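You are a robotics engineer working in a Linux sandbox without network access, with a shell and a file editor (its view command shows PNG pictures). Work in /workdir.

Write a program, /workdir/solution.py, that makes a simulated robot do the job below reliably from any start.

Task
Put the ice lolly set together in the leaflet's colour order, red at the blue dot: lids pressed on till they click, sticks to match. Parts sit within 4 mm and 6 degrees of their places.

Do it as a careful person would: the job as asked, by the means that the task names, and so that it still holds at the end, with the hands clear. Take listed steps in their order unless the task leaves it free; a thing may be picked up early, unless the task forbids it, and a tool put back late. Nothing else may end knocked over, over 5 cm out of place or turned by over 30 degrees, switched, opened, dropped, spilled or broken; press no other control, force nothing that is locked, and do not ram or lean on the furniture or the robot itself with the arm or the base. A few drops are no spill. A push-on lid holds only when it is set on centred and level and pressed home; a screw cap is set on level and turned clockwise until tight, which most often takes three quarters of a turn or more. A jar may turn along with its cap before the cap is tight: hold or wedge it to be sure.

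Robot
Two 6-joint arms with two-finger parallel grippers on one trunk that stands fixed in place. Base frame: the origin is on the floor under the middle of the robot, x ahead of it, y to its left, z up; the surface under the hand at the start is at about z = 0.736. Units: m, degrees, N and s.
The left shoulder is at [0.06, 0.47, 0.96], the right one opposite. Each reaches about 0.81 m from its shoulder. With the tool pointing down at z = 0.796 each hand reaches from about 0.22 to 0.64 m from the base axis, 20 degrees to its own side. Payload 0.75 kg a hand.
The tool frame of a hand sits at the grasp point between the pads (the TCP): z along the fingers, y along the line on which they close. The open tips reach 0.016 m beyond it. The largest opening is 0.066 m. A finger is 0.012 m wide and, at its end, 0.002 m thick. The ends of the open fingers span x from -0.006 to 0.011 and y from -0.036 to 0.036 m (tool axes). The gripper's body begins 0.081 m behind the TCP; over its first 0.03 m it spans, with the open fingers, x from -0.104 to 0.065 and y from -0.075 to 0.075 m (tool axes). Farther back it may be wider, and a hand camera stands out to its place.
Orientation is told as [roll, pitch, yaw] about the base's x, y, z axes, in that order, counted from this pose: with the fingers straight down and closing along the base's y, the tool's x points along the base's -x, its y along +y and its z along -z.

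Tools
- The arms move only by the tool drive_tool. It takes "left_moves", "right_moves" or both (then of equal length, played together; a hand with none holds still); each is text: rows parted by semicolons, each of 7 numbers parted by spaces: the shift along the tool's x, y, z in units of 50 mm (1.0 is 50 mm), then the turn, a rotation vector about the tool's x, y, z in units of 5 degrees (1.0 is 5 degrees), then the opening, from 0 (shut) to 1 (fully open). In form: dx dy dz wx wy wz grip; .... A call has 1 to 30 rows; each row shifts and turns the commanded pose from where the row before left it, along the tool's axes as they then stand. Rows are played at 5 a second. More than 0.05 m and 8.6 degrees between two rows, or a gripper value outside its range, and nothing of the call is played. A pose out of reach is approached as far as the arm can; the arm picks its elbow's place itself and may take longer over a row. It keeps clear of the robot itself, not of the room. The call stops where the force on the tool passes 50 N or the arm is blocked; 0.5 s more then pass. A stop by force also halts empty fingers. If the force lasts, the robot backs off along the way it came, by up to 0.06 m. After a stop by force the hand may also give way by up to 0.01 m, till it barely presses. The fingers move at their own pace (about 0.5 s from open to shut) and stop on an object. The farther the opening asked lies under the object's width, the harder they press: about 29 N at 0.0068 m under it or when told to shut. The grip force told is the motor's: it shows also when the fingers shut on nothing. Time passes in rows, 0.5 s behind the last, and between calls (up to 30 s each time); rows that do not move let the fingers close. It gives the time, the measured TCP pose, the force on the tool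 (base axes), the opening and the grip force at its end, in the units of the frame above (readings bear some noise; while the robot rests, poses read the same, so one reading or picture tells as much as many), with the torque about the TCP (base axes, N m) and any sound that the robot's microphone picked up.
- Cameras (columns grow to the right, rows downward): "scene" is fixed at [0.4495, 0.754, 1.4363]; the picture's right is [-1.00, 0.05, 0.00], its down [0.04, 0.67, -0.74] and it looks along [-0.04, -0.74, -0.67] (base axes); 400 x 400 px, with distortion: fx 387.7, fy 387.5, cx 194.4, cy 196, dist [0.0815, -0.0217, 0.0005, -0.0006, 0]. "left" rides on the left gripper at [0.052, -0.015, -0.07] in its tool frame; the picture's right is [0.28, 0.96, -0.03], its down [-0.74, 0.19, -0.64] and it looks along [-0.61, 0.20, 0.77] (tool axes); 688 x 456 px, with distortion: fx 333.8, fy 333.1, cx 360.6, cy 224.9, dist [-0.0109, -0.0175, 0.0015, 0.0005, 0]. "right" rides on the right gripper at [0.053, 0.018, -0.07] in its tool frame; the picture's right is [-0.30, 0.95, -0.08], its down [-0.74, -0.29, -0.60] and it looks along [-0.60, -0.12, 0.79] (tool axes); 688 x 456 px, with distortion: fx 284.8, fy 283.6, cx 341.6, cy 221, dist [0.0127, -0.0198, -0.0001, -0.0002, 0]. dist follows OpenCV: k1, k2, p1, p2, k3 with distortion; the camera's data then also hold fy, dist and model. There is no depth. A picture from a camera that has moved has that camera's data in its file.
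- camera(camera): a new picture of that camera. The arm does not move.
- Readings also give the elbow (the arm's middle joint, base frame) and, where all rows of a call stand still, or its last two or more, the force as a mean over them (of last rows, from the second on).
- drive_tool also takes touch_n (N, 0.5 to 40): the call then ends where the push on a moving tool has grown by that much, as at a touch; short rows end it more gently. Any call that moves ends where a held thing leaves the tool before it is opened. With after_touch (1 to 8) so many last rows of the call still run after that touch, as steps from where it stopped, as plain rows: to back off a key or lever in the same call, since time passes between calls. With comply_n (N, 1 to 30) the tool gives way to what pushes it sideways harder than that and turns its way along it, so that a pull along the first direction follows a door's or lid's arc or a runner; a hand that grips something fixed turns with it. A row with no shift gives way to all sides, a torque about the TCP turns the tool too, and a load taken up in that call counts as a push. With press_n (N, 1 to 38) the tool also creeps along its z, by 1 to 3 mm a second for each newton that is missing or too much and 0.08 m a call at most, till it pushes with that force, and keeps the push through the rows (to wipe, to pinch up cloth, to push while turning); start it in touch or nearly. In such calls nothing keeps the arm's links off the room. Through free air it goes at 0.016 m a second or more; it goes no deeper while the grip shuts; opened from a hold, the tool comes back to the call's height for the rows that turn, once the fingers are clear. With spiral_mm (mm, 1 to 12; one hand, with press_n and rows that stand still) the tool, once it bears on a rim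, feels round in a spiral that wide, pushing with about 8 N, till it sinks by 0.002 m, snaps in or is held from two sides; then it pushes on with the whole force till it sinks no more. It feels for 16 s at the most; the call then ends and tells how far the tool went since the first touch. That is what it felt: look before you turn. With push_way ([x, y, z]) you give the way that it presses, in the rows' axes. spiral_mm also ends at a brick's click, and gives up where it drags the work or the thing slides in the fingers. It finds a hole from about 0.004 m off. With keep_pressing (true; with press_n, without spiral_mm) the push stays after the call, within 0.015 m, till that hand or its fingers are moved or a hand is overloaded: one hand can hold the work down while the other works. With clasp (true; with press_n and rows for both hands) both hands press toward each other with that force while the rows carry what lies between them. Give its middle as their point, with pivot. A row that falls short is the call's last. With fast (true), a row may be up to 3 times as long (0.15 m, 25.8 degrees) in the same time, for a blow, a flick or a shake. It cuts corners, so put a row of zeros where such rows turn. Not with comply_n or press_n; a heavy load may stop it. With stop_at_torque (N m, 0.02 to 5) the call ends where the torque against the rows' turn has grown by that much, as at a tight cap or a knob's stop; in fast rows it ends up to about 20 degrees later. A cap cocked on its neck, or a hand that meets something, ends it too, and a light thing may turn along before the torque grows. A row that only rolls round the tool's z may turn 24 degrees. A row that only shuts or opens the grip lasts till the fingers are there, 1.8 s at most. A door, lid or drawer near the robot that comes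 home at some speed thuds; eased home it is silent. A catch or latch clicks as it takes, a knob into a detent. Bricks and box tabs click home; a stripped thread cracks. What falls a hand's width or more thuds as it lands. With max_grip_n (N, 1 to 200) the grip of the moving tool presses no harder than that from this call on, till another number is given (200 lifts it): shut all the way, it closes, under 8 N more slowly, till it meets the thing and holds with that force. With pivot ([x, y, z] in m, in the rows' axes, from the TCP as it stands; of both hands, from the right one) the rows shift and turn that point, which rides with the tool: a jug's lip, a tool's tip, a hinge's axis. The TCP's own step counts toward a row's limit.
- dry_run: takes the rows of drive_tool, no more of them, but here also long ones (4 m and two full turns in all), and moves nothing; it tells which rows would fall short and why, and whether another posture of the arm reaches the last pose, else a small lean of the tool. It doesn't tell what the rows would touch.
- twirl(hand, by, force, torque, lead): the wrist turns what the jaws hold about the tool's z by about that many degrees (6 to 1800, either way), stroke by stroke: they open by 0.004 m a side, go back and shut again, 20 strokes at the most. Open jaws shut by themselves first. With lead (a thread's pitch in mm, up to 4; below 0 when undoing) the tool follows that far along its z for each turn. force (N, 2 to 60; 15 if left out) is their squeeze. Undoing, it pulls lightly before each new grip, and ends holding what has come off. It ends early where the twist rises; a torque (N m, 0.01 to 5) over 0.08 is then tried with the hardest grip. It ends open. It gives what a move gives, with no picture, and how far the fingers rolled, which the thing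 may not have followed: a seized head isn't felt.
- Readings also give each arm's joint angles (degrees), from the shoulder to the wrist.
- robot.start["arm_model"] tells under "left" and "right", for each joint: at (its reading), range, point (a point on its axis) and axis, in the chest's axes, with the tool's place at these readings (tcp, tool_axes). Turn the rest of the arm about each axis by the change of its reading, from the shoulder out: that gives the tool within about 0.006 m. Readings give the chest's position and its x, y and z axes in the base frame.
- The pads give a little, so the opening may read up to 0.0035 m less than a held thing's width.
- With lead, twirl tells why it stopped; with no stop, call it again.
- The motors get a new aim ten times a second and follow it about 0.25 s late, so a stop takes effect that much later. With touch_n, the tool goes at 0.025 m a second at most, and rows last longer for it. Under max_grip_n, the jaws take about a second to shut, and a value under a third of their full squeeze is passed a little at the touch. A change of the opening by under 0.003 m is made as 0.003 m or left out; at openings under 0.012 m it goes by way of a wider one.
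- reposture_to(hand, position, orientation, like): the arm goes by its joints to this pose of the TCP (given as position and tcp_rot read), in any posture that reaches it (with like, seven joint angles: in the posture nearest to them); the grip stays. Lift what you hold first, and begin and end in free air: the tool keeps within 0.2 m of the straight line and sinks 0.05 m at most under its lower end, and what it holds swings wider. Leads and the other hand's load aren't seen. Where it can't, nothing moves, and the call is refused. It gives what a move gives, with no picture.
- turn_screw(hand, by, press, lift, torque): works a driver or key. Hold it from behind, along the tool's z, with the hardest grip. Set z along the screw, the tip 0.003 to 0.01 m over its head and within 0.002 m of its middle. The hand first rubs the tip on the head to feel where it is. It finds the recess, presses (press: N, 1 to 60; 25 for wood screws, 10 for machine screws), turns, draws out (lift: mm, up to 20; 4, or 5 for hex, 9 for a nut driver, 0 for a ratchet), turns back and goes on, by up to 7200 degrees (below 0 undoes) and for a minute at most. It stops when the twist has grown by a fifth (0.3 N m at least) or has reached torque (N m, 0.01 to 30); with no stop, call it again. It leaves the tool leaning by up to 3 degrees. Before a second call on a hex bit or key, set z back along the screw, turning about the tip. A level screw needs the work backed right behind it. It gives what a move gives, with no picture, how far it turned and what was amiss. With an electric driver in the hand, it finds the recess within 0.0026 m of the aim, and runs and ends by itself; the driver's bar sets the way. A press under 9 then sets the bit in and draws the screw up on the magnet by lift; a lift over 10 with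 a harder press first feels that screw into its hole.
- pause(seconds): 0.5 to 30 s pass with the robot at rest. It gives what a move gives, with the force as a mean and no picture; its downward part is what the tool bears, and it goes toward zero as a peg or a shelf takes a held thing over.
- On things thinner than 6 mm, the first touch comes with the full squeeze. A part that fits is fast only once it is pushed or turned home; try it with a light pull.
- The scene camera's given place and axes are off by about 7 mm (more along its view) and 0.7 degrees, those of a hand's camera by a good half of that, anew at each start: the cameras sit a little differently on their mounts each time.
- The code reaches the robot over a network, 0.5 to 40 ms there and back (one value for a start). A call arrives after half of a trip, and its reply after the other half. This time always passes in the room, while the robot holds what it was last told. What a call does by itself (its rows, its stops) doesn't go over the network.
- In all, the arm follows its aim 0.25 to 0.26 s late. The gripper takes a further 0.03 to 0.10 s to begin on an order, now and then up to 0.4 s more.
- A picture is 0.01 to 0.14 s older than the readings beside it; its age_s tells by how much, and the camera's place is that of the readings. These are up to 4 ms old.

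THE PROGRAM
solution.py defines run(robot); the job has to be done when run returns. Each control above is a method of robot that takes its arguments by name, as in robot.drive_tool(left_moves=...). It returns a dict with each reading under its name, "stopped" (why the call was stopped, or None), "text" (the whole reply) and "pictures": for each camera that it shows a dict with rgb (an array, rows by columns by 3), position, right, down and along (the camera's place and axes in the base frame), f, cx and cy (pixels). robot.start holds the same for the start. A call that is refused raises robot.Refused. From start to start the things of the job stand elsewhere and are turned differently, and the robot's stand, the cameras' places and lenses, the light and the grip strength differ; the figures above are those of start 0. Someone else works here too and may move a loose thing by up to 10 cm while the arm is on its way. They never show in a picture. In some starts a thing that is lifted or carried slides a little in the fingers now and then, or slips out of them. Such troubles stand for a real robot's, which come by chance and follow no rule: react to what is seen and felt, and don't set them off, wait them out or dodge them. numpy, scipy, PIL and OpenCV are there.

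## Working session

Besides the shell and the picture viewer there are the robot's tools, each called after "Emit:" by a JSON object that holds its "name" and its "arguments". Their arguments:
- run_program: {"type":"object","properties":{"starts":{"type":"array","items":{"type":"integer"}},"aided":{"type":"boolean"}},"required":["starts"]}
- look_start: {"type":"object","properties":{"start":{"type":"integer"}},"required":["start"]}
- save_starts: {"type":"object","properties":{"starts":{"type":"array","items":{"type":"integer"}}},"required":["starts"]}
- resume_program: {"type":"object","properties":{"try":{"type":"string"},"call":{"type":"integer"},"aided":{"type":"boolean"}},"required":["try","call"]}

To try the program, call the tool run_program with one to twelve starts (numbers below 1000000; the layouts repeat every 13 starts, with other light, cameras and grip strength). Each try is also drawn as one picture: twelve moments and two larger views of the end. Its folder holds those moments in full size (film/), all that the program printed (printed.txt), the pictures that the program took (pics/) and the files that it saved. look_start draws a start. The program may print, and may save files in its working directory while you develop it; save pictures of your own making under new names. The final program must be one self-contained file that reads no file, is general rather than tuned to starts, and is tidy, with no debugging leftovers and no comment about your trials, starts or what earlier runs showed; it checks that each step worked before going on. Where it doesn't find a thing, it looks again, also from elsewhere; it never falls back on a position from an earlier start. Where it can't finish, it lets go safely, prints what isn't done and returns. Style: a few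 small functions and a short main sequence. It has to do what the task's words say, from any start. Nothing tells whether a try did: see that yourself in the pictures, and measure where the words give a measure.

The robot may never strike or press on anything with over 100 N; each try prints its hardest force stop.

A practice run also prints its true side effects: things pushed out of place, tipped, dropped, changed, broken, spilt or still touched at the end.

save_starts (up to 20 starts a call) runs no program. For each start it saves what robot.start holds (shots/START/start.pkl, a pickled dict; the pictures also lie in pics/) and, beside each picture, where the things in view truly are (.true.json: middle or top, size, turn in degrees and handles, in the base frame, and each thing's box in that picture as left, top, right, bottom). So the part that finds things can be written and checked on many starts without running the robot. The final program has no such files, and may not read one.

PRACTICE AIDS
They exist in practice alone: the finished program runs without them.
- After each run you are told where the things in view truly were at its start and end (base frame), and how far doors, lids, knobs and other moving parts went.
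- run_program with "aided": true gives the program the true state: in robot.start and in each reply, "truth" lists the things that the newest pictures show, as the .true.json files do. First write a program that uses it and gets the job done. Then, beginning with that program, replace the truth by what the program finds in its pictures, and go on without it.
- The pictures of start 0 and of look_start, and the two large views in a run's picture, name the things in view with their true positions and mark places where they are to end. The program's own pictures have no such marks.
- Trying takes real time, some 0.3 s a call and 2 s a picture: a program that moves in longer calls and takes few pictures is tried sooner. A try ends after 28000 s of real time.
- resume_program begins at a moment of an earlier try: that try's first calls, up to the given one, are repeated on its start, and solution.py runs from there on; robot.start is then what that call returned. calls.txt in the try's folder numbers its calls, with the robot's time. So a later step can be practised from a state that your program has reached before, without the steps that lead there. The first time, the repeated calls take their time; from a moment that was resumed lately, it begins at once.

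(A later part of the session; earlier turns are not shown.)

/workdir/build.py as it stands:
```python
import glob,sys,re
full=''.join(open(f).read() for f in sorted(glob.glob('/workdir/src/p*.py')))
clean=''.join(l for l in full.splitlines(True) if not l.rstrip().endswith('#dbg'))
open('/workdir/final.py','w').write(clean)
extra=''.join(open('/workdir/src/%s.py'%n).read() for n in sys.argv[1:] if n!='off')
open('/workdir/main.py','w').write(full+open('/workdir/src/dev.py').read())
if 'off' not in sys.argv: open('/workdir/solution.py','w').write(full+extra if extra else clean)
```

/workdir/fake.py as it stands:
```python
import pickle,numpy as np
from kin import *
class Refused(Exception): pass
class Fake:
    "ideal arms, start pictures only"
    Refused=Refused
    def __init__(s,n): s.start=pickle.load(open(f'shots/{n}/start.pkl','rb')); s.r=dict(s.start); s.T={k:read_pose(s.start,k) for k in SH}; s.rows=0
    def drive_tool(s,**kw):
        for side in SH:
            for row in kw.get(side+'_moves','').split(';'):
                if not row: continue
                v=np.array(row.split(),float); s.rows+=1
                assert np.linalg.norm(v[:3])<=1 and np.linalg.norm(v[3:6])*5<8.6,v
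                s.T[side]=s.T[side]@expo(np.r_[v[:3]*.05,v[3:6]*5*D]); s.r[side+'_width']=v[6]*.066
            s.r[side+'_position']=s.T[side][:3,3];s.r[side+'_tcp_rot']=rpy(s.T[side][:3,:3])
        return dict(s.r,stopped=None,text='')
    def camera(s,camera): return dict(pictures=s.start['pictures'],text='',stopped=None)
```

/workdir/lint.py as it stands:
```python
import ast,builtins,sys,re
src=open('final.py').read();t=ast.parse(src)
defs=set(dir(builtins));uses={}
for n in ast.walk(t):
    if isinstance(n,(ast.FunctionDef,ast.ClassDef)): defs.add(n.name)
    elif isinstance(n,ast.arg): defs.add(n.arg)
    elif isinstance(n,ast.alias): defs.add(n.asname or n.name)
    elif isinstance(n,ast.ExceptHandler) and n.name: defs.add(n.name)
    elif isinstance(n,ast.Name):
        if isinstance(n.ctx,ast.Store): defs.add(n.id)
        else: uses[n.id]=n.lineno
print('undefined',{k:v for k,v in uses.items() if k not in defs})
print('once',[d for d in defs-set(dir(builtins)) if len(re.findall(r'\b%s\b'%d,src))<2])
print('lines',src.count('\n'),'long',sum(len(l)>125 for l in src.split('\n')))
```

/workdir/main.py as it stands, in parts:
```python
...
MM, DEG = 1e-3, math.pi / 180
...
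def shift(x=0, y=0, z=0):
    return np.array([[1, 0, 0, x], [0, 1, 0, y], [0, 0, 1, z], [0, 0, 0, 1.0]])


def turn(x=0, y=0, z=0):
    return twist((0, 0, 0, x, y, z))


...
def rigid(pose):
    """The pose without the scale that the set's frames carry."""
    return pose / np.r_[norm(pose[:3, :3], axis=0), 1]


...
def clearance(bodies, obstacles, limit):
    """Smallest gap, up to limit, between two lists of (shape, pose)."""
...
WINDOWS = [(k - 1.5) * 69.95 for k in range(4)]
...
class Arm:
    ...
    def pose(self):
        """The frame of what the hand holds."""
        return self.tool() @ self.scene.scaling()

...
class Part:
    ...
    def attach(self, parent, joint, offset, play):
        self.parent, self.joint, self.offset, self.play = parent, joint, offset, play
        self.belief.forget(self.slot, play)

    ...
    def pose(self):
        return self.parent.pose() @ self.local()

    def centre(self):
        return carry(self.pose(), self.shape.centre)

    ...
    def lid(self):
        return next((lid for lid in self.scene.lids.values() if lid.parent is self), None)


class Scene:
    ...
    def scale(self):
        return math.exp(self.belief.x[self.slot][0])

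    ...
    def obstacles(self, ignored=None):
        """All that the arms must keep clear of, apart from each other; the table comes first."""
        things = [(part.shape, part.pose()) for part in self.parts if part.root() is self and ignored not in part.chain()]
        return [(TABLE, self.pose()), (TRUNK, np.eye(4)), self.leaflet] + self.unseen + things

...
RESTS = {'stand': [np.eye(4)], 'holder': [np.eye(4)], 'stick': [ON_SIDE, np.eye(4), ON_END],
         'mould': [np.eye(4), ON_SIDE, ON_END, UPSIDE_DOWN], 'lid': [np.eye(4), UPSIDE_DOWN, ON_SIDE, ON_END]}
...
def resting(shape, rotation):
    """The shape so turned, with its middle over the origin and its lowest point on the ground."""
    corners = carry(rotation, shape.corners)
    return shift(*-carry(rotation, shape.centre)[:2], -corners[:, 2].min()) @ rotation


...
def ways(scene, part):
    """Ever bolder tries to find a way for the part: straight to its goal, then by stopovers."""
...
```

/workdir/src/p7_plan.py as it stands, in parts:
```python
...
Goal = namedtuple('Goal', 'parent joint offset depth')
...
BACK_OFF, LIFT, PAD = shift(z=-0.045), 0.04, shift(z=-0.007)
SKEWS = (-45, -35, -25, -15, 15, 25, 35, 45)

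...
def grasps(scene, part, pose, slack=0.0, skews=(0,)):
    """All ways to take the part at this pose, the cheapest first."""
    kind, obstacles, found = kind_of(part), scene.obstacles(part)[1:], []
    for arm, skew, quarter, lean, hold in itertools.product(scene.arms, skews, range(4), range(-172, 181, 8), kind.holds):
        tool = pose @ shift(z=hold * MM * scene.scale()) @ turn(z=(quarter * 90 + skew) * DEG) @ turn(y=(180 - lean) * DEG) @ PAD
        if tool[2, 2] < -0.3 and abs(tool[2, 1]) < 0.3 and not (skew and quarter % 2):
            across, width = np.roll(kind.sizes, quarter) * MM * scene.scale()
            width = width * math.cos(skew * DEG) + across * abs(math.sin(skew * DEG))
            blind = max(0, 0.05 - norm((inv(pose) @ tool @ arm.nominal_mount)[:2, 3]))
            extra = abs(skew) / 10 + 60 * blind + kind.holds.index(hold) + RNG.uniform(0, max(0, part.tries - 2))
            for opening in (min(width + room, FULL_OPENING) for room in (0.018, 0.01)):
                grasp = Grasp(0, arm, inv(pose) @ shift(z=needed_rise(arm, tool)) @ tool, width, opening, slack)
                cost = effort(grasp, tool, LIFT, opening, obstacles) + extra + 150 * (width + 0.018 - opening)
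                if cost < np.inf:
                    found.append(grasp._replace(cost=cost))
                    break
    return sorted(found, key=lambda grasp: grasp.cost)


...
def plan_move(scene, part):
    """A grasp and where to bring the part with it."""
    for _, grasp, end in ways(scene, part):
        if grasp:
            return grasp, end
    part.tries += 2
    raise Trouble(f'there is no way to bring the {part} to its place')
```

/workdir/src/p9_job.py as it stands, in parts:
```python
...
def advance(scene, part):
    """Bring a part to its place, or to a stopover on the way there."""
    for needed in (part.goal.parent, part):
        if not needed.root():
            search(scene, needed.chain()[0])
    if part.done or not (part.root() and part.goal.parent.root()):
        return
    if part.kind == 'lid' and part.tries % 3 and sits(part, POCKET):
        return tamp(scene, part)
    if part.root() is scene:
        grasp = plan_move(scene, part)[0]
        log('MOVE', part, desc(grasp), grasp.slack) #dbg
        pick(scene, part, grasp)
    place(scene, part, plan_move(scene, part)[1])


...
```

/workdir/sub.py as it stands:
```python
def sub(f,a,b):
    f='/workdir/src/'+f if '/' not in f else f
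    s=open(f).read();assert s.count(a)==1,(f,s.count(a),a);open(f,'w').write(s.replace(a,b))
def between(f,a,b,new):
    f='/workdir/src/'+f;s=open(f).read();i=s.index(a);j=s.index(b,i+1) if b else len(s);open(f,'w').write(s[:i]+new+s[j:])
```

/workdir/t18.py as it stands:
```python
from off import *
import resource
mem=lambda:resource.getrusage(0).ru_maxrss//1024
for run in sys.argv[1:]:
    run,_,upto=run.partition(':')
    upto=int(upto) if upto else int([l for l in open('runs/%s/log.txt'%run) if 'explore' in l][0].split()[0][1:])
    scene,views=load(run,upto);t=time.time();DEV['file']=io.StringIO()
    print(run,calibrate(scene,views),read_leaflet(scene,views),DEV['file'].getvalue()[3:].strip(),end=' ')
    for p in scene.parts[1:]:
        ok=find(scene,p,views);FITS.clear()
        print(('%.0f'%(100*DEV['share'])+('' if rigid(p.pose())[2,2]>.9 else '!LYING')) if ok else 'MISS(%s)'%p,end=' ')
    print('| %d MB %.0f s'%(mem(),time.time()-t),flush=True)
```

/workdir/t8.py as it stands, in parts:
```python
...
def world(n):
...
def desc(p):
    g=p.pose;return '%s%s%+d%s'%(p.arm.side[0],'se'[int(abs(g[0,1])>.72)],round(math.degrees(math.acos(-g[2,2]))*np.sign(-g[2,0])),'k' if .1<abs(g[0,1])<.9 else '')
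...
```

```bash
cd /workdir && cat > e1.py <<'E'
from sub import *
f='p7_plan.py'
sub(f,"""    for arm, skew, quarter, lean, hold in itertools.product(scene.arms, skews, range(4), range(-172, 181, 8), kind.holds):
""","""    leans = range(-172, 181, 3 if slack else 8)
    for arm, skew, quarter, lean, hold in itertools.product(scene.arms, skews, range(4), leans, kind.holds):
""")
sub(f,"SKEWS = (-45, -35, -25, -15, 15, 25, 35, 45)","SKEWS = (-42, -34, -26, -18, -10, 10, 18, 26, 34, 42)")
E
python3 e1.py; python3 t8.py 4; cat > t20.py <<'E'
from t8 import *
# random drops: is there a way?
rng=np.random.default_rng(int(sys.argv[1]))
for trial in range(int(sys.argv[2])):
    n=rng.integers(13);scene=world(n);kind=trial%3;k=rng.integers(4);t=time.time()
    rows=[scene.moulds,list(scene.lids.values()),list(scene.sticks.values())]
    for i in range(4):
        rows[0][i].goal=Goal(scene.stand,shift(WINDOWS[i]*MM,0,47*MM),shift(z=-.042),.0451);rows[1][i].goal=Goal(rows[0][i],shift(z=79*MM),np.eye(4),.006);rows[2][i].goal=Goal(rows[1][i],shift(z=-55.9*MM),np.eye(4),.066)
    p=rows[kind][k];a=p.centre()[:2]
    for r in rows[:kind+1]:
        for q in r: q.attach(*q.goal[:3],np.zeros(6))
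    b=p.centre()[:2]
    for _ in range(200):
        rot=RESTS[p.kind][rng.choice([[1,1,2,0],[0,1,1,2],[0,0,0,0]][kind])];at=a+(b-a)*rng.uniform()+rng.normal(0,.04,2)
        p.attach(scene,shift(*at/scene.scale()),turn(z=rng.uniform(0,6.3))@resting(p.shape,rot),np.zeros(6))
        gap=clearance([(p.shape,p.pose())],scene.obstacles(p)[1:],.1)
        if gap>.002: break
    line='L%d %s%d at %s up %d gap %.0f: '%(n,p.kind,k,at,round(rot[2,2]),gap/MM)
    for _ in range(4):
        try: gr,end=plan_move(scene,p)
        except Trouble: line+='XXXX %d'%len(grasps(scene,p,rigid(p.pose()),.3));break
        line+=desc(gr);p.attach(*end[:3],np.zeros(6))
        if end.parent is p.goal.parent: break
        line+='>H>' if end.parent is scene.holder else '>' if end.offset[2,2]>.5 else '>L>'
    print(line,'%.0fs'%(time.time()-t),flush=True)
E
(timeout 550 python3 t20.py 1 24 > tmp/a.txt &  timeout 550 python3 t20.py 2 24 > tmp/b.txt; wait); sort -k2 tmp/a.txt tmp/b.txt
```

```text
4: w:ls+12(0) w:ls+12(0) w:ls-4(0) w:ls+41k(inf) r:rs+44(3) y:rs+28(1) b:rs+4(1) g:rs+4(0) y:le+36(2) b:ls+28(2) r:le+20(1) g:le+12(1)  21s
L12 lid0 at [ 0.35 -0.07] up 1 gap 26: rs+4 0s
L0 lid0 at [ 0.47 -0.20] up -1 gap 77: re-130>L>le+41 12s
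L2 lid0 at [ 0.62 -0.23] up 0 gap 100: XXXX 0 2s
L2 lid0 at [ 0.68 -0.17] up -1 gap 82: rs-140>L>rs+44 13s
L0 lid1 at [ 0.30 -0.10] up -1 gap 24: re-136>L>re+41 18s
L11 lid1 at [ 0.45 -0.03] up 1 gap 33: ls+20 0s
L12 lid1 at [ 0.48 -0.06] up 0 gap 9: XXXX 39 29s
L10 lid1 at [ 0.49 -0.07] up -1 gap 33: ls-140>L>ls+44 19s
L9 lid1 at [ 0.53 -0.12] up -1 gap 16: rs-140>L>rs+44 21s
L9 lid1 at [ 0.56 -0.12] up 1 gap 6: rs+20 0s
L5 lid2 at [ 0.35 -0.12] up 0 gap 4: re-34 2s
L2 lid2 at [ 0.41 -0.22] up 0 gap 100: re+41 1s
L3 lid3 at [ 0.42 -0.11] up 1 gap 21: rs+36 0s
L3 lid3 at [ 0.48 -0.21] up 1 gap 64: rs+4 0s
L5 lid3 at [ 0.52 -0.27] up -1 gap 47: rs-140>L>rs+44 23s
L9 lid3 at [0.53 0.16] up -1 gap 8: XXXX 24 23s
L11 mould0 at [0.38 0.32] up 0 gap 74: ls+76>ls+4 11s
L8 mould0 at [0.40 0.22] up 1 gap 83: ls+4 1s
L1 mould0 at [0.47 0.05] up 0 gap 53: le-68 0s
L10 mould1 at [0.30 0.12] up 0 gap 18: le-92>L>le+52 21s
L2 mould1 at [0.36 0.17] up 0 gap 26: le-76 0s
L5 mould1 at [0.42 0.13] up 1 gap 26: ls+28 1s
L3 mould1 at [0.43 0.20] up 0 gap 94: ls+44 0s
L2 mould2 at [0.38 0.21] up 0 gap 41: le-68 0s
L6 mould2 at [0.38 0.37] up 1 gap 100: ls+4 1s
L8 mould2 at [0.44 0.29] up 0 gap 90: le+44 0s
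L12 mould2 at [0.49 0.18] up 0 gap 13: ls+44 0s
L7 mould2 at [0.53 0.32] up 0 gap 43: le+52 0s
L5 mould3 at [0.44 0.16] up 0 gap 63: ls+44 0s
L5 mould3 at [0.49 0.13] up 0 gap 28: ls-68 0s
L7 mould3 at [0.52 0.62] up 0 gap 100: le+76>ls+12 8s
L6 mould3 at [0.60 0.15] up 0 gap 13: XXXX 0 8s
L3 stick0 at [ 0.43 -0.12] up 0 gap 41: re-108>L>re+52 18s
L4 stick0 at [ 0.46 -0.01] up 0 gap 5: XXXX 0 6s
L1 stick0 at [ 0.46 -0.01] up 0 gap 9: XXXX 0 8s
L10 stick0 at [ 0.53 -0.01] up 0 gap 10: XXXX 0 7s
L11 stick0 at [0.45 0.20] up 0 gap 16: le-68 0s
L4 stick0 at [0.46 0.13] up 0 gap 38: le+44 0s
L4 stick0 at [0.49 0.14] up 0 gap 4: le+100>L>le+52 12s
L9 stick0 at [0.52 0.05] up 0 gap 2: XXXX 0 6s
L0 stick1 at [ 0.48 -0.00] up 0 gap 3: XXXX 0 8s
L1 stick1 at [ 0.52 -0.19] up 0 gap 7: re-58 5s
L4 stick1 at [0.64 0.04] up 0 gap 3: XXXX 0 7s
L10 stick2 at [ 0.52 -0.04] up 0 gap 33: le+52>H>ls+52 7s
L8 stick2 at [0.54 0.05] up 0 gap 9: XXXX 0 7s
L2 stick2 at [0.59 0.16] up 0 gap 5: XXXX 0 7s
L6 stick3 at [ 0.45 -0.10] up 0 gap 35: re+59 2s
L0 stick3 at [0.46 0.02] up 0 gap 14: le+52 0s
```

```bash
cd /workdir && cat > e1.py <<'E'
from sub import *
f='p9_job.py'
sub(f,"    for needed in (part.goal.parent, part):\n","    for needed in (part.goal.parent, part, *(lid for lid in scene.lids.values() if lid.clicked and lid.goal.parent is part)):\n")
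E
python3 e1.py; python3 build.py dev go; python3 lint.py
```

```text
undefined {}
once ['__str__', 'run']
lines 1568 long 12
```

Emit:
{"name": "run_program", "arguments": {"starts": [132,134,138,142,141,147,151,145]}}

```text
start 132: the program ran to its end; ended at 1695 s after 979 calls; force stops 4, the hardest at 71 N; side effects: none; picture: runs/019_start132/film.png
truly, at the start (base frame, m): lolly stand middle [0.398, 0.048, 0.766], turned -154.0 degrees; lolly mould middle [0.489, 0.434, 0.785], turned -65.0 degrees; red lolly stick middle [0.627, 0.098, 0.805], turned -97.0 degrees; lolly mould middle [0.341, 0.274, 0.785], turned 66.0 degrees; yellow lolly stick middle [0.624, 0.045, 0.805], turned 83.0 degrees; lolly mould middle [0.411, 0.382, 0.785], turned 94.0 degrees; green lolly stick middle [0.637, 0.151, 0.805], turned -97.0 degrees; lolly mould middle [0.477, 0.335, 0.785], turned 93.0 degrees; blue lolly stick middle [0.615, -0.008, 0.805], turned 83.0 degrees; red drip lid middle [0.667, -0.314, 0.748], turned -26.0 degrees; yellow drip lid middle [0.584, -0.173, 0.748], turned 113.0 degrees; green drip lid middle [0.374, -0.233, 0.748], turned -152.0 degrees; blue drip lid middle [0.476, -0.276, 0.748], turned -100.0 degrees; stick holder middle [0.626, 0.072, 0.759], turned -97.0 degrees
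truly, at the end (base frame, m): lolly stand middle [0.415, 0.099, 0.766], turned -162.0 degrees; lolly mould middle [0.451, 0.111, 0.79], turned 18.0 degrees; red lolly stick middle [0.52, 0.133, 0.827], turned -162.0 degrees; lolly mould middle [0.521, 0.133, 0.79], turned 18.0 degrees; yellow lolly stick middle [0.451, 0.111, 0.827], turned 17.0 degrees; lolly mould middle [0.38, 0.087, 0.79], turned 18.0 degrees; green lolly stick middle [0.38, 0.086, 0.827], turned -162.0 degrees; lolly mould middle [0.309, 0.064, 0.79], turned 18.0 degrees; red drip lid middle [0.521, 0.133, 0.838], turned 18.0 degrees; yellow drip lid middle [0.451, 0.111, 0.838], turned -162.0 degrees; green drip lid middle [0.38, 0.087, 0.838], turned -162.0 degrees; blue drip lid middle [0.309, 0.064, 0.838], turned -162.0 degrees
red lid: the red lid is not where it was
blue stick: the wood holder is not to be seen
blue stick: the left arm is not where it should be
blue stick: the left arm is not where it should be
blue stick: the blue lid is not to be seen
blue stick: the white stand was not found
blue stick: there is no way to bring the blue stick to its place
blue stick: there is no way to bring the blue stick to its place
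blue stick: there is no way to bring the blue stick to its place
blue stick: there is no way to bring the blue stick to its place
blue stick: there is no way to bring the blue stick to its place
blue stick: there is no way to bring the blue stick to its place
Not done: blue stick

start 134: the program ran to its end; ended at 1006 s after 789 calls; force stops 0; side effects: none; picture: runs/019_start134/film.png
truly, at the start (base frame, m): lolly stand middle [0.377, 0.064, 0.756], turned -89.0 degrees; lolly mould middle [0.662, 0.074, 0.773], turned -87.0 degrees; red lolly stick middle [0.542, 0.072, 0.793], turned 77.0 degrees; lolly mould middle [0.492, 0.346, 0.773], turned 164.0 degrees; yellow lolly stick middle [0.55, 0.019, 0.793], turned -99.0 degrees; lolly mould middle [0.628, 0.296, 0.773], turned -168.0 degrees; green lolly stick middle [0.575, 0.166, 0.793], turned -99.0 degrees; lolly mould middle [0.538, 0.26, 0.773], turned -157.0 degrees; blue lolly stick middle [0.564, 0.117, 0.793], turned 81.0 degrees; red drip lid middle [0.451, -0.197, 0.739], turned -111.0 degrees; yellow drip lid middle [0.568, -0.176, 0.739], turned 98.0 degrees; green drip lid middle [0.581, -0.296, 0.739], turned 41.0 degrees; blue drip lid middle [0.51, -0.092, 0.739], turned 111.0 degrees; stick holder middle [0.561, 0.093, 0.75], turned -99.0 degrees
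truly, at the end (base frame, m): lolly stand middle [0.376, 0.057, 0.756], turned -88.0 degrees; lolly mould middle [0.373, 0.162, 0.778], turned -88.0 degrees; red lolly stick middle [0.373, 0.162, 0.813], turned 93.0 degrees; lolly mould middle [0.378, 0.022, 0.778], turned 92.0 degrees; yellow lolly stick middle [0.376, 0.091, 0.813], turned -87.0 degrees; lolly mould middle [0.381, -0.048, 0.778], turned 92.0 degrees; green lolly stick middle [0.378, 0.022, 0.813], turned -87.0 degrees; lolly mould middle [0.376, 0.091, 0.778], turned 92.0 degrees; blue lolly stick middle [0.381, -0.048, 0.813], turned 93.0 degrees; red drip lid middle [0.373, 0.162, 0.823], turned -87.0 degrees; yellow drip lid middle [0.376, 0.091, 0.823], turned 93.0 degrees; green drip lid middle [0.378, 0.022, 0.823], turned 93.0 degrees; blue drip lid middle [0.381, -0.048, 0.823], turned 92.0 degrees
The lolly set is put together.

start 138: the program ran to its end; ended at 1012 s after 764 calls; force stops 0; side effects: none; picture: runs/019_start138/film.png
truly, at the start (base frame, m): lolly stand middle [0.36, 0.057, 0.769], turned -47.0 degrees; lolly mould middle [0.557, 0.271, 0.787], turned 53.0 degrees; red lolly stick middle [0.596, 0.062, 0.807], turned -94.0 degrees; lolly mould middle [0.348, 0.337, 0.787], turned -33.0 degrees; yellow lolly stick middle [0.589, -0.041, 0.807], turned -94.0 degrees; lolly mould middle [0.504, 0.349, 0.787], turned -12.0 degrees; green lolly stick middle [0.6, 0.113, 0.807], turned -94.0 degrees; lolly mould middle [0.528, 0.201, 0.787], turned -133.0 degrees; blue lolly stick middle [0.593, 0.01, 0.807], turned -94.0 degrees; red drip lid middle [0.436, -0.223, 0.753], turned 149.0 degrees; yellow drip lid middle [0.653, -0.128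, 0.753], turned -75.0 degrees; green drip lid middle [0.567, -0.194, 0.753], turned 35.0 degrees; blue drip lid middle [0.361, -0.276, 0.753], turned -26.0 degrees; stick holder middle [0.596, 0.036, 0.763], turned -94.0 degrees
truly, at the end (base frame, m): lolly stand middle [0.356, 0.054, 0.769], turned -46.0 degrees; lolly mould middle [0.331, 0.08, 0.793], turned -46.0 degrees; red lolly stick middle [0.28, 0.132, 0.828], turned 133.0 degrees; lolly mould middle [0.38, 0.028, 0.793], turned -46.0 degrees; yellow lolly stick middle [0.331, 0.08, 0.828], turned -46.0 degrees; lolly mould middle [0.43, -0.023, 0.793], turned -47.0 degrees; green lolly stick middle [0.38, 0.029, 0.828], turned 135.0 degrees; lolly mould middle [0.28, 0.132, 0.793], turned 134.0 degrees; blue lolly stick middle [0.43, -0.023, 0.828], turned -46.0 degrees; red drip lid middle [0.28, 0.132, 0.839], turned 133.0 degrees; yellow drip lid middle [0.331, 0.08, 0.839], turned -46.0 degrees; green drip lid middle [0.38, 0.028, 0.839], turned 135.0 degrees; blue drip lid middle [0.43, -0.023, 0.839], turned 134.0 degrees
blue lid: the right arm cannot reach there
The lolly set is put together.

start 142: the program ran to its end; ended at 895 s after 739 calls; force stops 0; side effects: none; picture: runs/019_start142/film.png
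truly, at the start (base frame, m): lolly stand middle [0.371, 0.028, 0.762], turned -13.0 degrees; lolly mould middle [0.612, 0.436, 0.779], turned 60.0 degrees; red lolly stick middle [0.573, 0.093, 0.798], turned 91.0 degrees; lolly mould middle [0.439, 0.215, 0.779], turned 13.0 degrees; yellow lolly stick middle [0.573, 0.044, 0.798], turned -89.0 degrees; lolly mould middle [0.505, 0.2, 0.779], turned -94.0 degrees; green lolly stick middle [0.571, 0.193, 0.798], turned -89.0 degrees; lolly mould middle [0.507, 0.332, 0.779], turned -150.0 degrees; blue lolly stick middle [0.569, 0.143, 0.798], turned 91.0 degrees; red drip lid middle [0.535, -0.14, 0.745], turned 174.0 degrees; yellow drip lid middle [0.555, -0.073, 0.745], turned 169.0 degrees; green drip lid middle [0.5, -0.236, 0.745], turned 67.0 degrees; blue drip lid middle [0.394, -0.202, 0.745], turned -171.0 degrees; stick holder middle [0.571, 0.118, 0.756], turned -89.0 degrees
truly, at the end (base frame, m): lolly stand middle [0.364, 0.03, 0.762], turned -13.0 degrees; lolly mould middle [0.398, 0.022, 0.784], turned -13.0 degrees; red lolly stick middle [0.262, 0.055, 0.818], turned -14.0 degrees; lolly mould middle [0.33, 0.038, 0.784], turned -13.0 degrees; yellow lolly stick middle [0.331, 0.038, 0.818], turned 164.0 degrees; lolly mould middle [0.262, 0.055, 0.784], turned -14.0 degrees; green lolly stick middle [0.397, 0.022, 0.818], turned 167.0 degrees; lolly mould middle [0.465, 0.007, 0.784], turned 167.0 degrees; blue lolly stick middle [0.465, 0.007, 0.818], turned 167.0 degrees; red drip lid middle [0.262, 0.055, 0.829], turned -14.0 degrees; yellow drip lid middle [0.33, 0.038, 0.829], turned 165.0 degrees; green drip lid middle [0.398, 0.022, 0.829], turned -13.0 degrees; blue drip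 lid middle [0.465, 0.007, 0.829], turned 167.0 degrees
The lolly set is put together.

start 141: the program ran to its end; ended at 1189 s after 669 calls; force stops 0; side effects: none; picture: runs/019_start141/film.png
truly, at the start (base frame, m): lolly stand middle [0.345, 0.155, 0.776], turned -30.0 degrees; lolly mould middle [0.362, 0.354, 0.795], turned 22.0 degrees; red lolly stick middle [0.575, 0.133, 0.816], turned -85.0 degrees; lolly mould middle [0.575, 0.265, 0.795], turned 86.0 degrees; yellow lolly stick middle [0.585, 0.026, 0.816], turned -85.0 degrees; lolly mould middle [0.66, 0.167, 0.795], turned -180.0 degrees; green lolly stick middle [0.574, 0.187, 0.816], turned -85.0 degrees; lolly mould middle [0.643, 0.23, 0.795], turned -75.0 degrees; blue lolly stick middle [0.583, 0.08, 0.816], turned -85.0 degrees; red drip lid middle [0.358, -0.04, 0.758], turned 159.0 degrees; yellow drip lid middle [0.561, -0.052, 0.758], turned -20.0 degrees; green drip lid middle [0.587, -0.183, 0.758], turned 25.0 degrees; blue drip lid middle [0.49, -0.247, 0.758], turned 90.0 degrees; stick holder middle [0.579, 0.107, 0.769], turned -85.0 degrees
truly, at the end (base frame, m): lolly stand middle [0.34, 0.158, 0.776], turned -31.0 degrees; lolly mould middle [0.243, 0.217, 0.8], turned -32.0 degrees; red lolly stick middle [0.243, 0.217, 0.837], turned -33.0 degrees; lolly mould middle [0.437, 0.099, 0.8], turned 149.0 degrees; yellow lolly stick middle [0.307, 0.178, 0.837], turned -30.0 degrees; lolly mould middle [0.307, 0.178, 0.8], turned 149.0 degrees; green lolly stick middle [0.574, 0.188, 0.816], turned -85.0 degrees; lolly mould middle [0.642, 0.23, 0.795], turned -75.0 degrees; blue lolly stick middle [0.436, 0.099, 0.837], turned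 150.0 degrees; red drip lid middle [0.243, 0.217, 0.849], turned 149.0 degrees; yellow drip lid middle [0.307, 0.178, 0.849], turned -31.0 degrees; green drip lid middle [0.587, -0.183, 0.758], turned 25.0 degrees; blue drip lid middle [0.437, 0.099, 0.849], turned 149.0 degrees
white mould: there is no way to bring the white mould to its place
white mould: there is no way to bring the white mould to its place
white mould: there is no way to bring the white mould to its place
white mould: there is no way to bring the white mould to its place
white mould: there is no way to bring the white mould to its place
white mould: there is no way to bring the white mould to its place
white mould: there is no way to bring the white mould to its place
white mould: there is no way to bring the white mould to its place
Not done: white mould, green lid, green stick

start 147: the program ran to its end; ended at 956 s after 637 calls; force stops 0; side effects: none; picture: runs/019_start147/film.png
truly, at the start (base frame, m): lolly stand middle [0.377, 0.065, 0.756], turned -89.0 degrees; lolly mould middle [0.662, 0.074, 0.773], turned -87.0 degrees; red lolly stick middle [0.542, 0.073, 0.793], turned 77.0 degrees; lolly mould middle [0.492, 0.346, 0.773], turned 164.0 degrees; yellow lolly stick middle [0.55, 0.019, 0.793], turned -99.0 degrees; lolly mould middle [0.628, 0.296, 0.773], turned -168.0 degrees; green lolly stick middle [0.575, 0.166, 0.793], turned -99.0 degrees; lolly mould middle [0.537, 0.26, 0.773], turned -157.0 degrees; blue lolly stick middle [0.564, 0.118, 0.793], turned 81.0 degrees; red drip lid middle [0.451, -0.197, 0.739], turned -111.0 degrees; yellow drip lid middle [0.569, -0.176, 0.739], turned 98.0 degrees; green drip lid middle [0.581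, -0.295, 0.739], turned 41.0 degrees; blue drip lid middle [0.51, -0.092, 0.739], turned 111.0 degrees; stick holder middle [0.561, 0.093, 0.75], turned -99.0 degrees
truly, at the end (base frame, m): lolly stand middle [0.374, 0.064, 0.756], turned -88.0 degrees; lolly mould middle [0.373, 0.099, 0.778], turned -89.0 degrees; red lolly stick middle [0.541, 0.076, 0.793], turned 77.0 degrees; lolly mould middle [0.492, 0.346, 0.773], turned 164.0 degrees; yellow lolly stick middle [0.373, 0.099, 0.813], turned -90.0 degrees; lolly mould middle [0.377, -0.04, 0.778], turned 92.0 degrees; green lolly stick middle [0.374, 0.03, 0.813], turned -89.0 degrees; lolly mould middle [0.375, 0.029, 0.778], turned 92.0 degrees; red drip lid middle [0.451, -0.197, 0.739], turned -111.0 degrees; yellow drip lid middle [0.373, 0.099, 0.823], turned 91.0 degrees; green drip lid middle [0.375, 0.029, 0.823], turned 91.0 degrees; blue drip lid middle [0.377, -0.04, 0.823], turned 91.0 degrees
white mould: there is no way to bring the white mould to its place
white mould: there is no way to bring the white mould to its place
white mould: there is no way to bring the white mould to its place
white mould: there is no way to bring the white mould to its place
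white mould: there is no way to bring the white mould to its place
white mould: there is no way to bring the white mould to its place
white mould: there is no way to bring the white mould to its place
white mould: there is no way to bring the white mould to its place
Not done: white mould, red lid, red stick

start 151: the program ran to its end; ended at 973 s after 746 calls; force stops 0; side effects: none; picture: runs/019_start151/film.png
truly, at the start (base frame, m): lolly stand middle [0.36, 0.057, 0.769], turned -47.0 degrees; lolly mould middle [0.557, 0.271, 0.787], turned 53.0 degrees; red lolly stick middle [0.596, 0.062, 0.807], turned -94.0 degrees; lolly mould middle [0.348, 0.337, 0.787], turned -33.0 degrees; yellow lolly stick middle [0.589, -0.041, 0.807], turned -94.0 degrees; lolly mould middle [0.504, 0.349, 0.787], turned -12.0 degrees; green lolly stick middle [0.6, 0.113, 0.807], turned -94.0 degrees; lolly mould middle [0.528, 0.201, 0.787], turned -133.0 degrees; blue lolly stick middle [0.593, 0.01, 0.807], turned -94.0 degrees; red drip lid middle [0.436, -0.223, 0.753], turned 149.0 degrees; yellow drip lid middle [0.653, -0.128, 0.753], turned -75.0 degrees; green drip lid middle [0.567, -0.194, 0.753], turned 35.0 degrees; blue drip lid middle [0.361, -0.276, 0.753], turned -26.0 degrees; stick holder middle [0.596, 0.036, 0.763], turned -94.0 degrees
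truly, at the end (base frame, m): lolly stand middle [0.351, 0.057, 0.769], turned -47.0 degrees; lolly mould middle [0.376, 0.032, 0.793], turned -47.0 degrees; red lolly stick middle [0.278, 0.136, 0.828], turned 132.0 degrees; lolly mould middle [0.327, 0.083, 0.793], turned -47.0 degrees; yellow lolly stick middle [0.327, 0.083, 0.828], turned -48.0 degrees; lolly mould middle [0.425, -0.022, 0.793], turned -47.0 degrees; green lolly stick middle [0.376, 0.032, 0.828], turned 133.0 degrees; lolly mould middle [0.278, 0.136, 0.793], turned 133.0 degrees; blue lolly stick middle [0.426, -0.022, 0.828], turned -47.0 degrees; red drip lid middle [0.278, 0.136, 0.839], turned 133.0 degrees; yellow drip lid middle [0.327, 0.083, 0.839], turned -48.0 degrees; green drip lid middle [0.376, 0.032, 0.839], turned 134.0 degrees; blue drip lid middle [0.425, -0.022, 0.839], turned 134.0 degrees
blue lid: the right arm cannot reach there
The lolly set is put together.

start 145: the program ran to its end; ended at 909 s after 639 calls; force stops 0; side effects: none; picture: runs/019_start145/film.png
truly, at the start (base frame, m): lolly stand middle [0.398, 0.048, 0.766], turned -154.0 degrees; lolly mould middle [0.489, 0.434, 0.785], turned -65.0 degrees; red lolly stick middle [0.627, 0.098, 0.805], turned -97.0 degrees; lolly mould middle [0.341, 0.274, 0.785], turned 66.0 degrees; yellow lolly stick middle [0.624, 0.045, 0.805], turned 83.0 degrees; lolly mould middle [0.411, 0.382, 0.785], turned 94.0 degrees; green lolly stick middle [0.637, 0.151, 0.805], turned -97.0 degrees; lolly mould middle [0.477, 0.335, 0.785], turned 93.0 degrees; blue lolly stick middle [0.615, -0.008, 0.805], turned 83.0 degrees; red drip lid middle [0.667, -0.314, 0.748], turned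 -26.0 degrees; yellow drip lid middle [0.584, -0.173, 0.748], turned 113.0 degrees; green drip lid middle [0.374, -0.233, 0.748], turned -152.0 degrees; blue drip lid middle [0.476, -0.276, 0.748], turned -100.0 degrees; stick holder middle [0.626, 0.072, 0.759], turned -97.0 degrees; leaflet middle [0.818, 0.172, 0.864], turned -86.0 degrees
truly, at the end (base frame, m): lolly stand middle [0.397, 0.044, 0.766], turned -155.0 degrees; lolly mould middle [0.43, 0.06, 0.79], turned 25.0 degrees; red lolly stick middle [0.498, 0.091, 0.827], turned -156.0 degrees; lolly mould middle [0.498, 0.091, 0.79], turned 25.0 degrees; yellow lolly stick middle [0.43, 0.06, 0.827], turned 25.0 degrees; lolly mould middle [0.363, 0.03, 0.79], turned -155.0 degrees; green lolly stick middle [0.363, 0.03, 0.827], turned -155.0 degrees; lolly mould middle [0.294, -0.002, 0.79], turned 25.0 degrees; blue lolly stick middle [0.295, -0.002, 0.827], turned 25.0 degrees; red drip lid middle [0.498, 0.091, 0.838], turned 24.0 degrees; yellow drip lid middle [0.43, 0.06, 0.838], turned -155.0 degrees; green drip lid middle [0.363, 0.03, 0.838], turned -155.0 degrees; blue drip lid middle [0.294, -0.002, 0.838], turned -154.0 degrees
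red lid: the red lid is not where it was
The lolly set is put together.
```

```bash
cd /workdir && ls && wc -l src/*.py && ls runs | tail -12
```

```text
an1.py
an10.py
an11.py
an12.py
an13.py
an14.py
an15.py
an2.py
an3.py
an4.py
an5.py
an6.py
an7.py
an8.py
an9.py
body.py
build.py
ck.py
e1.py
explib.py
fake.py
final.py
geo.py
kin.py
lg.sh
lint.py
main.py
mk129.py
mont.py
off.py
ov.py
ov2.py
pics
rd.py
runs
shots
solution.py
src
st1.py
start0
sub.py
t1.py
t10.py
t11.py
t12.py
t13.py
t14.py
t15.py
t16.py
t17.py
t18.py
t19.py
t2.py
t20.py
t3.py
t4.py
t5.py
t6.py
t7.py
t8.py
t9.py
tmp
truth.py
vis.py
      2 src/ckpt.py
     62 src/dev.py
     15 src/exp_noise.py
     19 src/exp_press.py
      9 src/exp_survey.py
     14 src/go.py
    170 src/p1_geom.py
    217 src/p2_vision.py
    205 src/p3_arm.py
    147 src/p4_scene.py
    158 src/p5_paths.py
    158 src/p6_find.py
    128 src/p7_plan.py
    236 src/p8_handle.py
    176 src/p9_job.py
   1716 total
017_start126
017_start127
017_start128
017_start129
019_start132
019_start134
019_start138
019_start141
019_start142
019_start145
019_start147
019_start151
```

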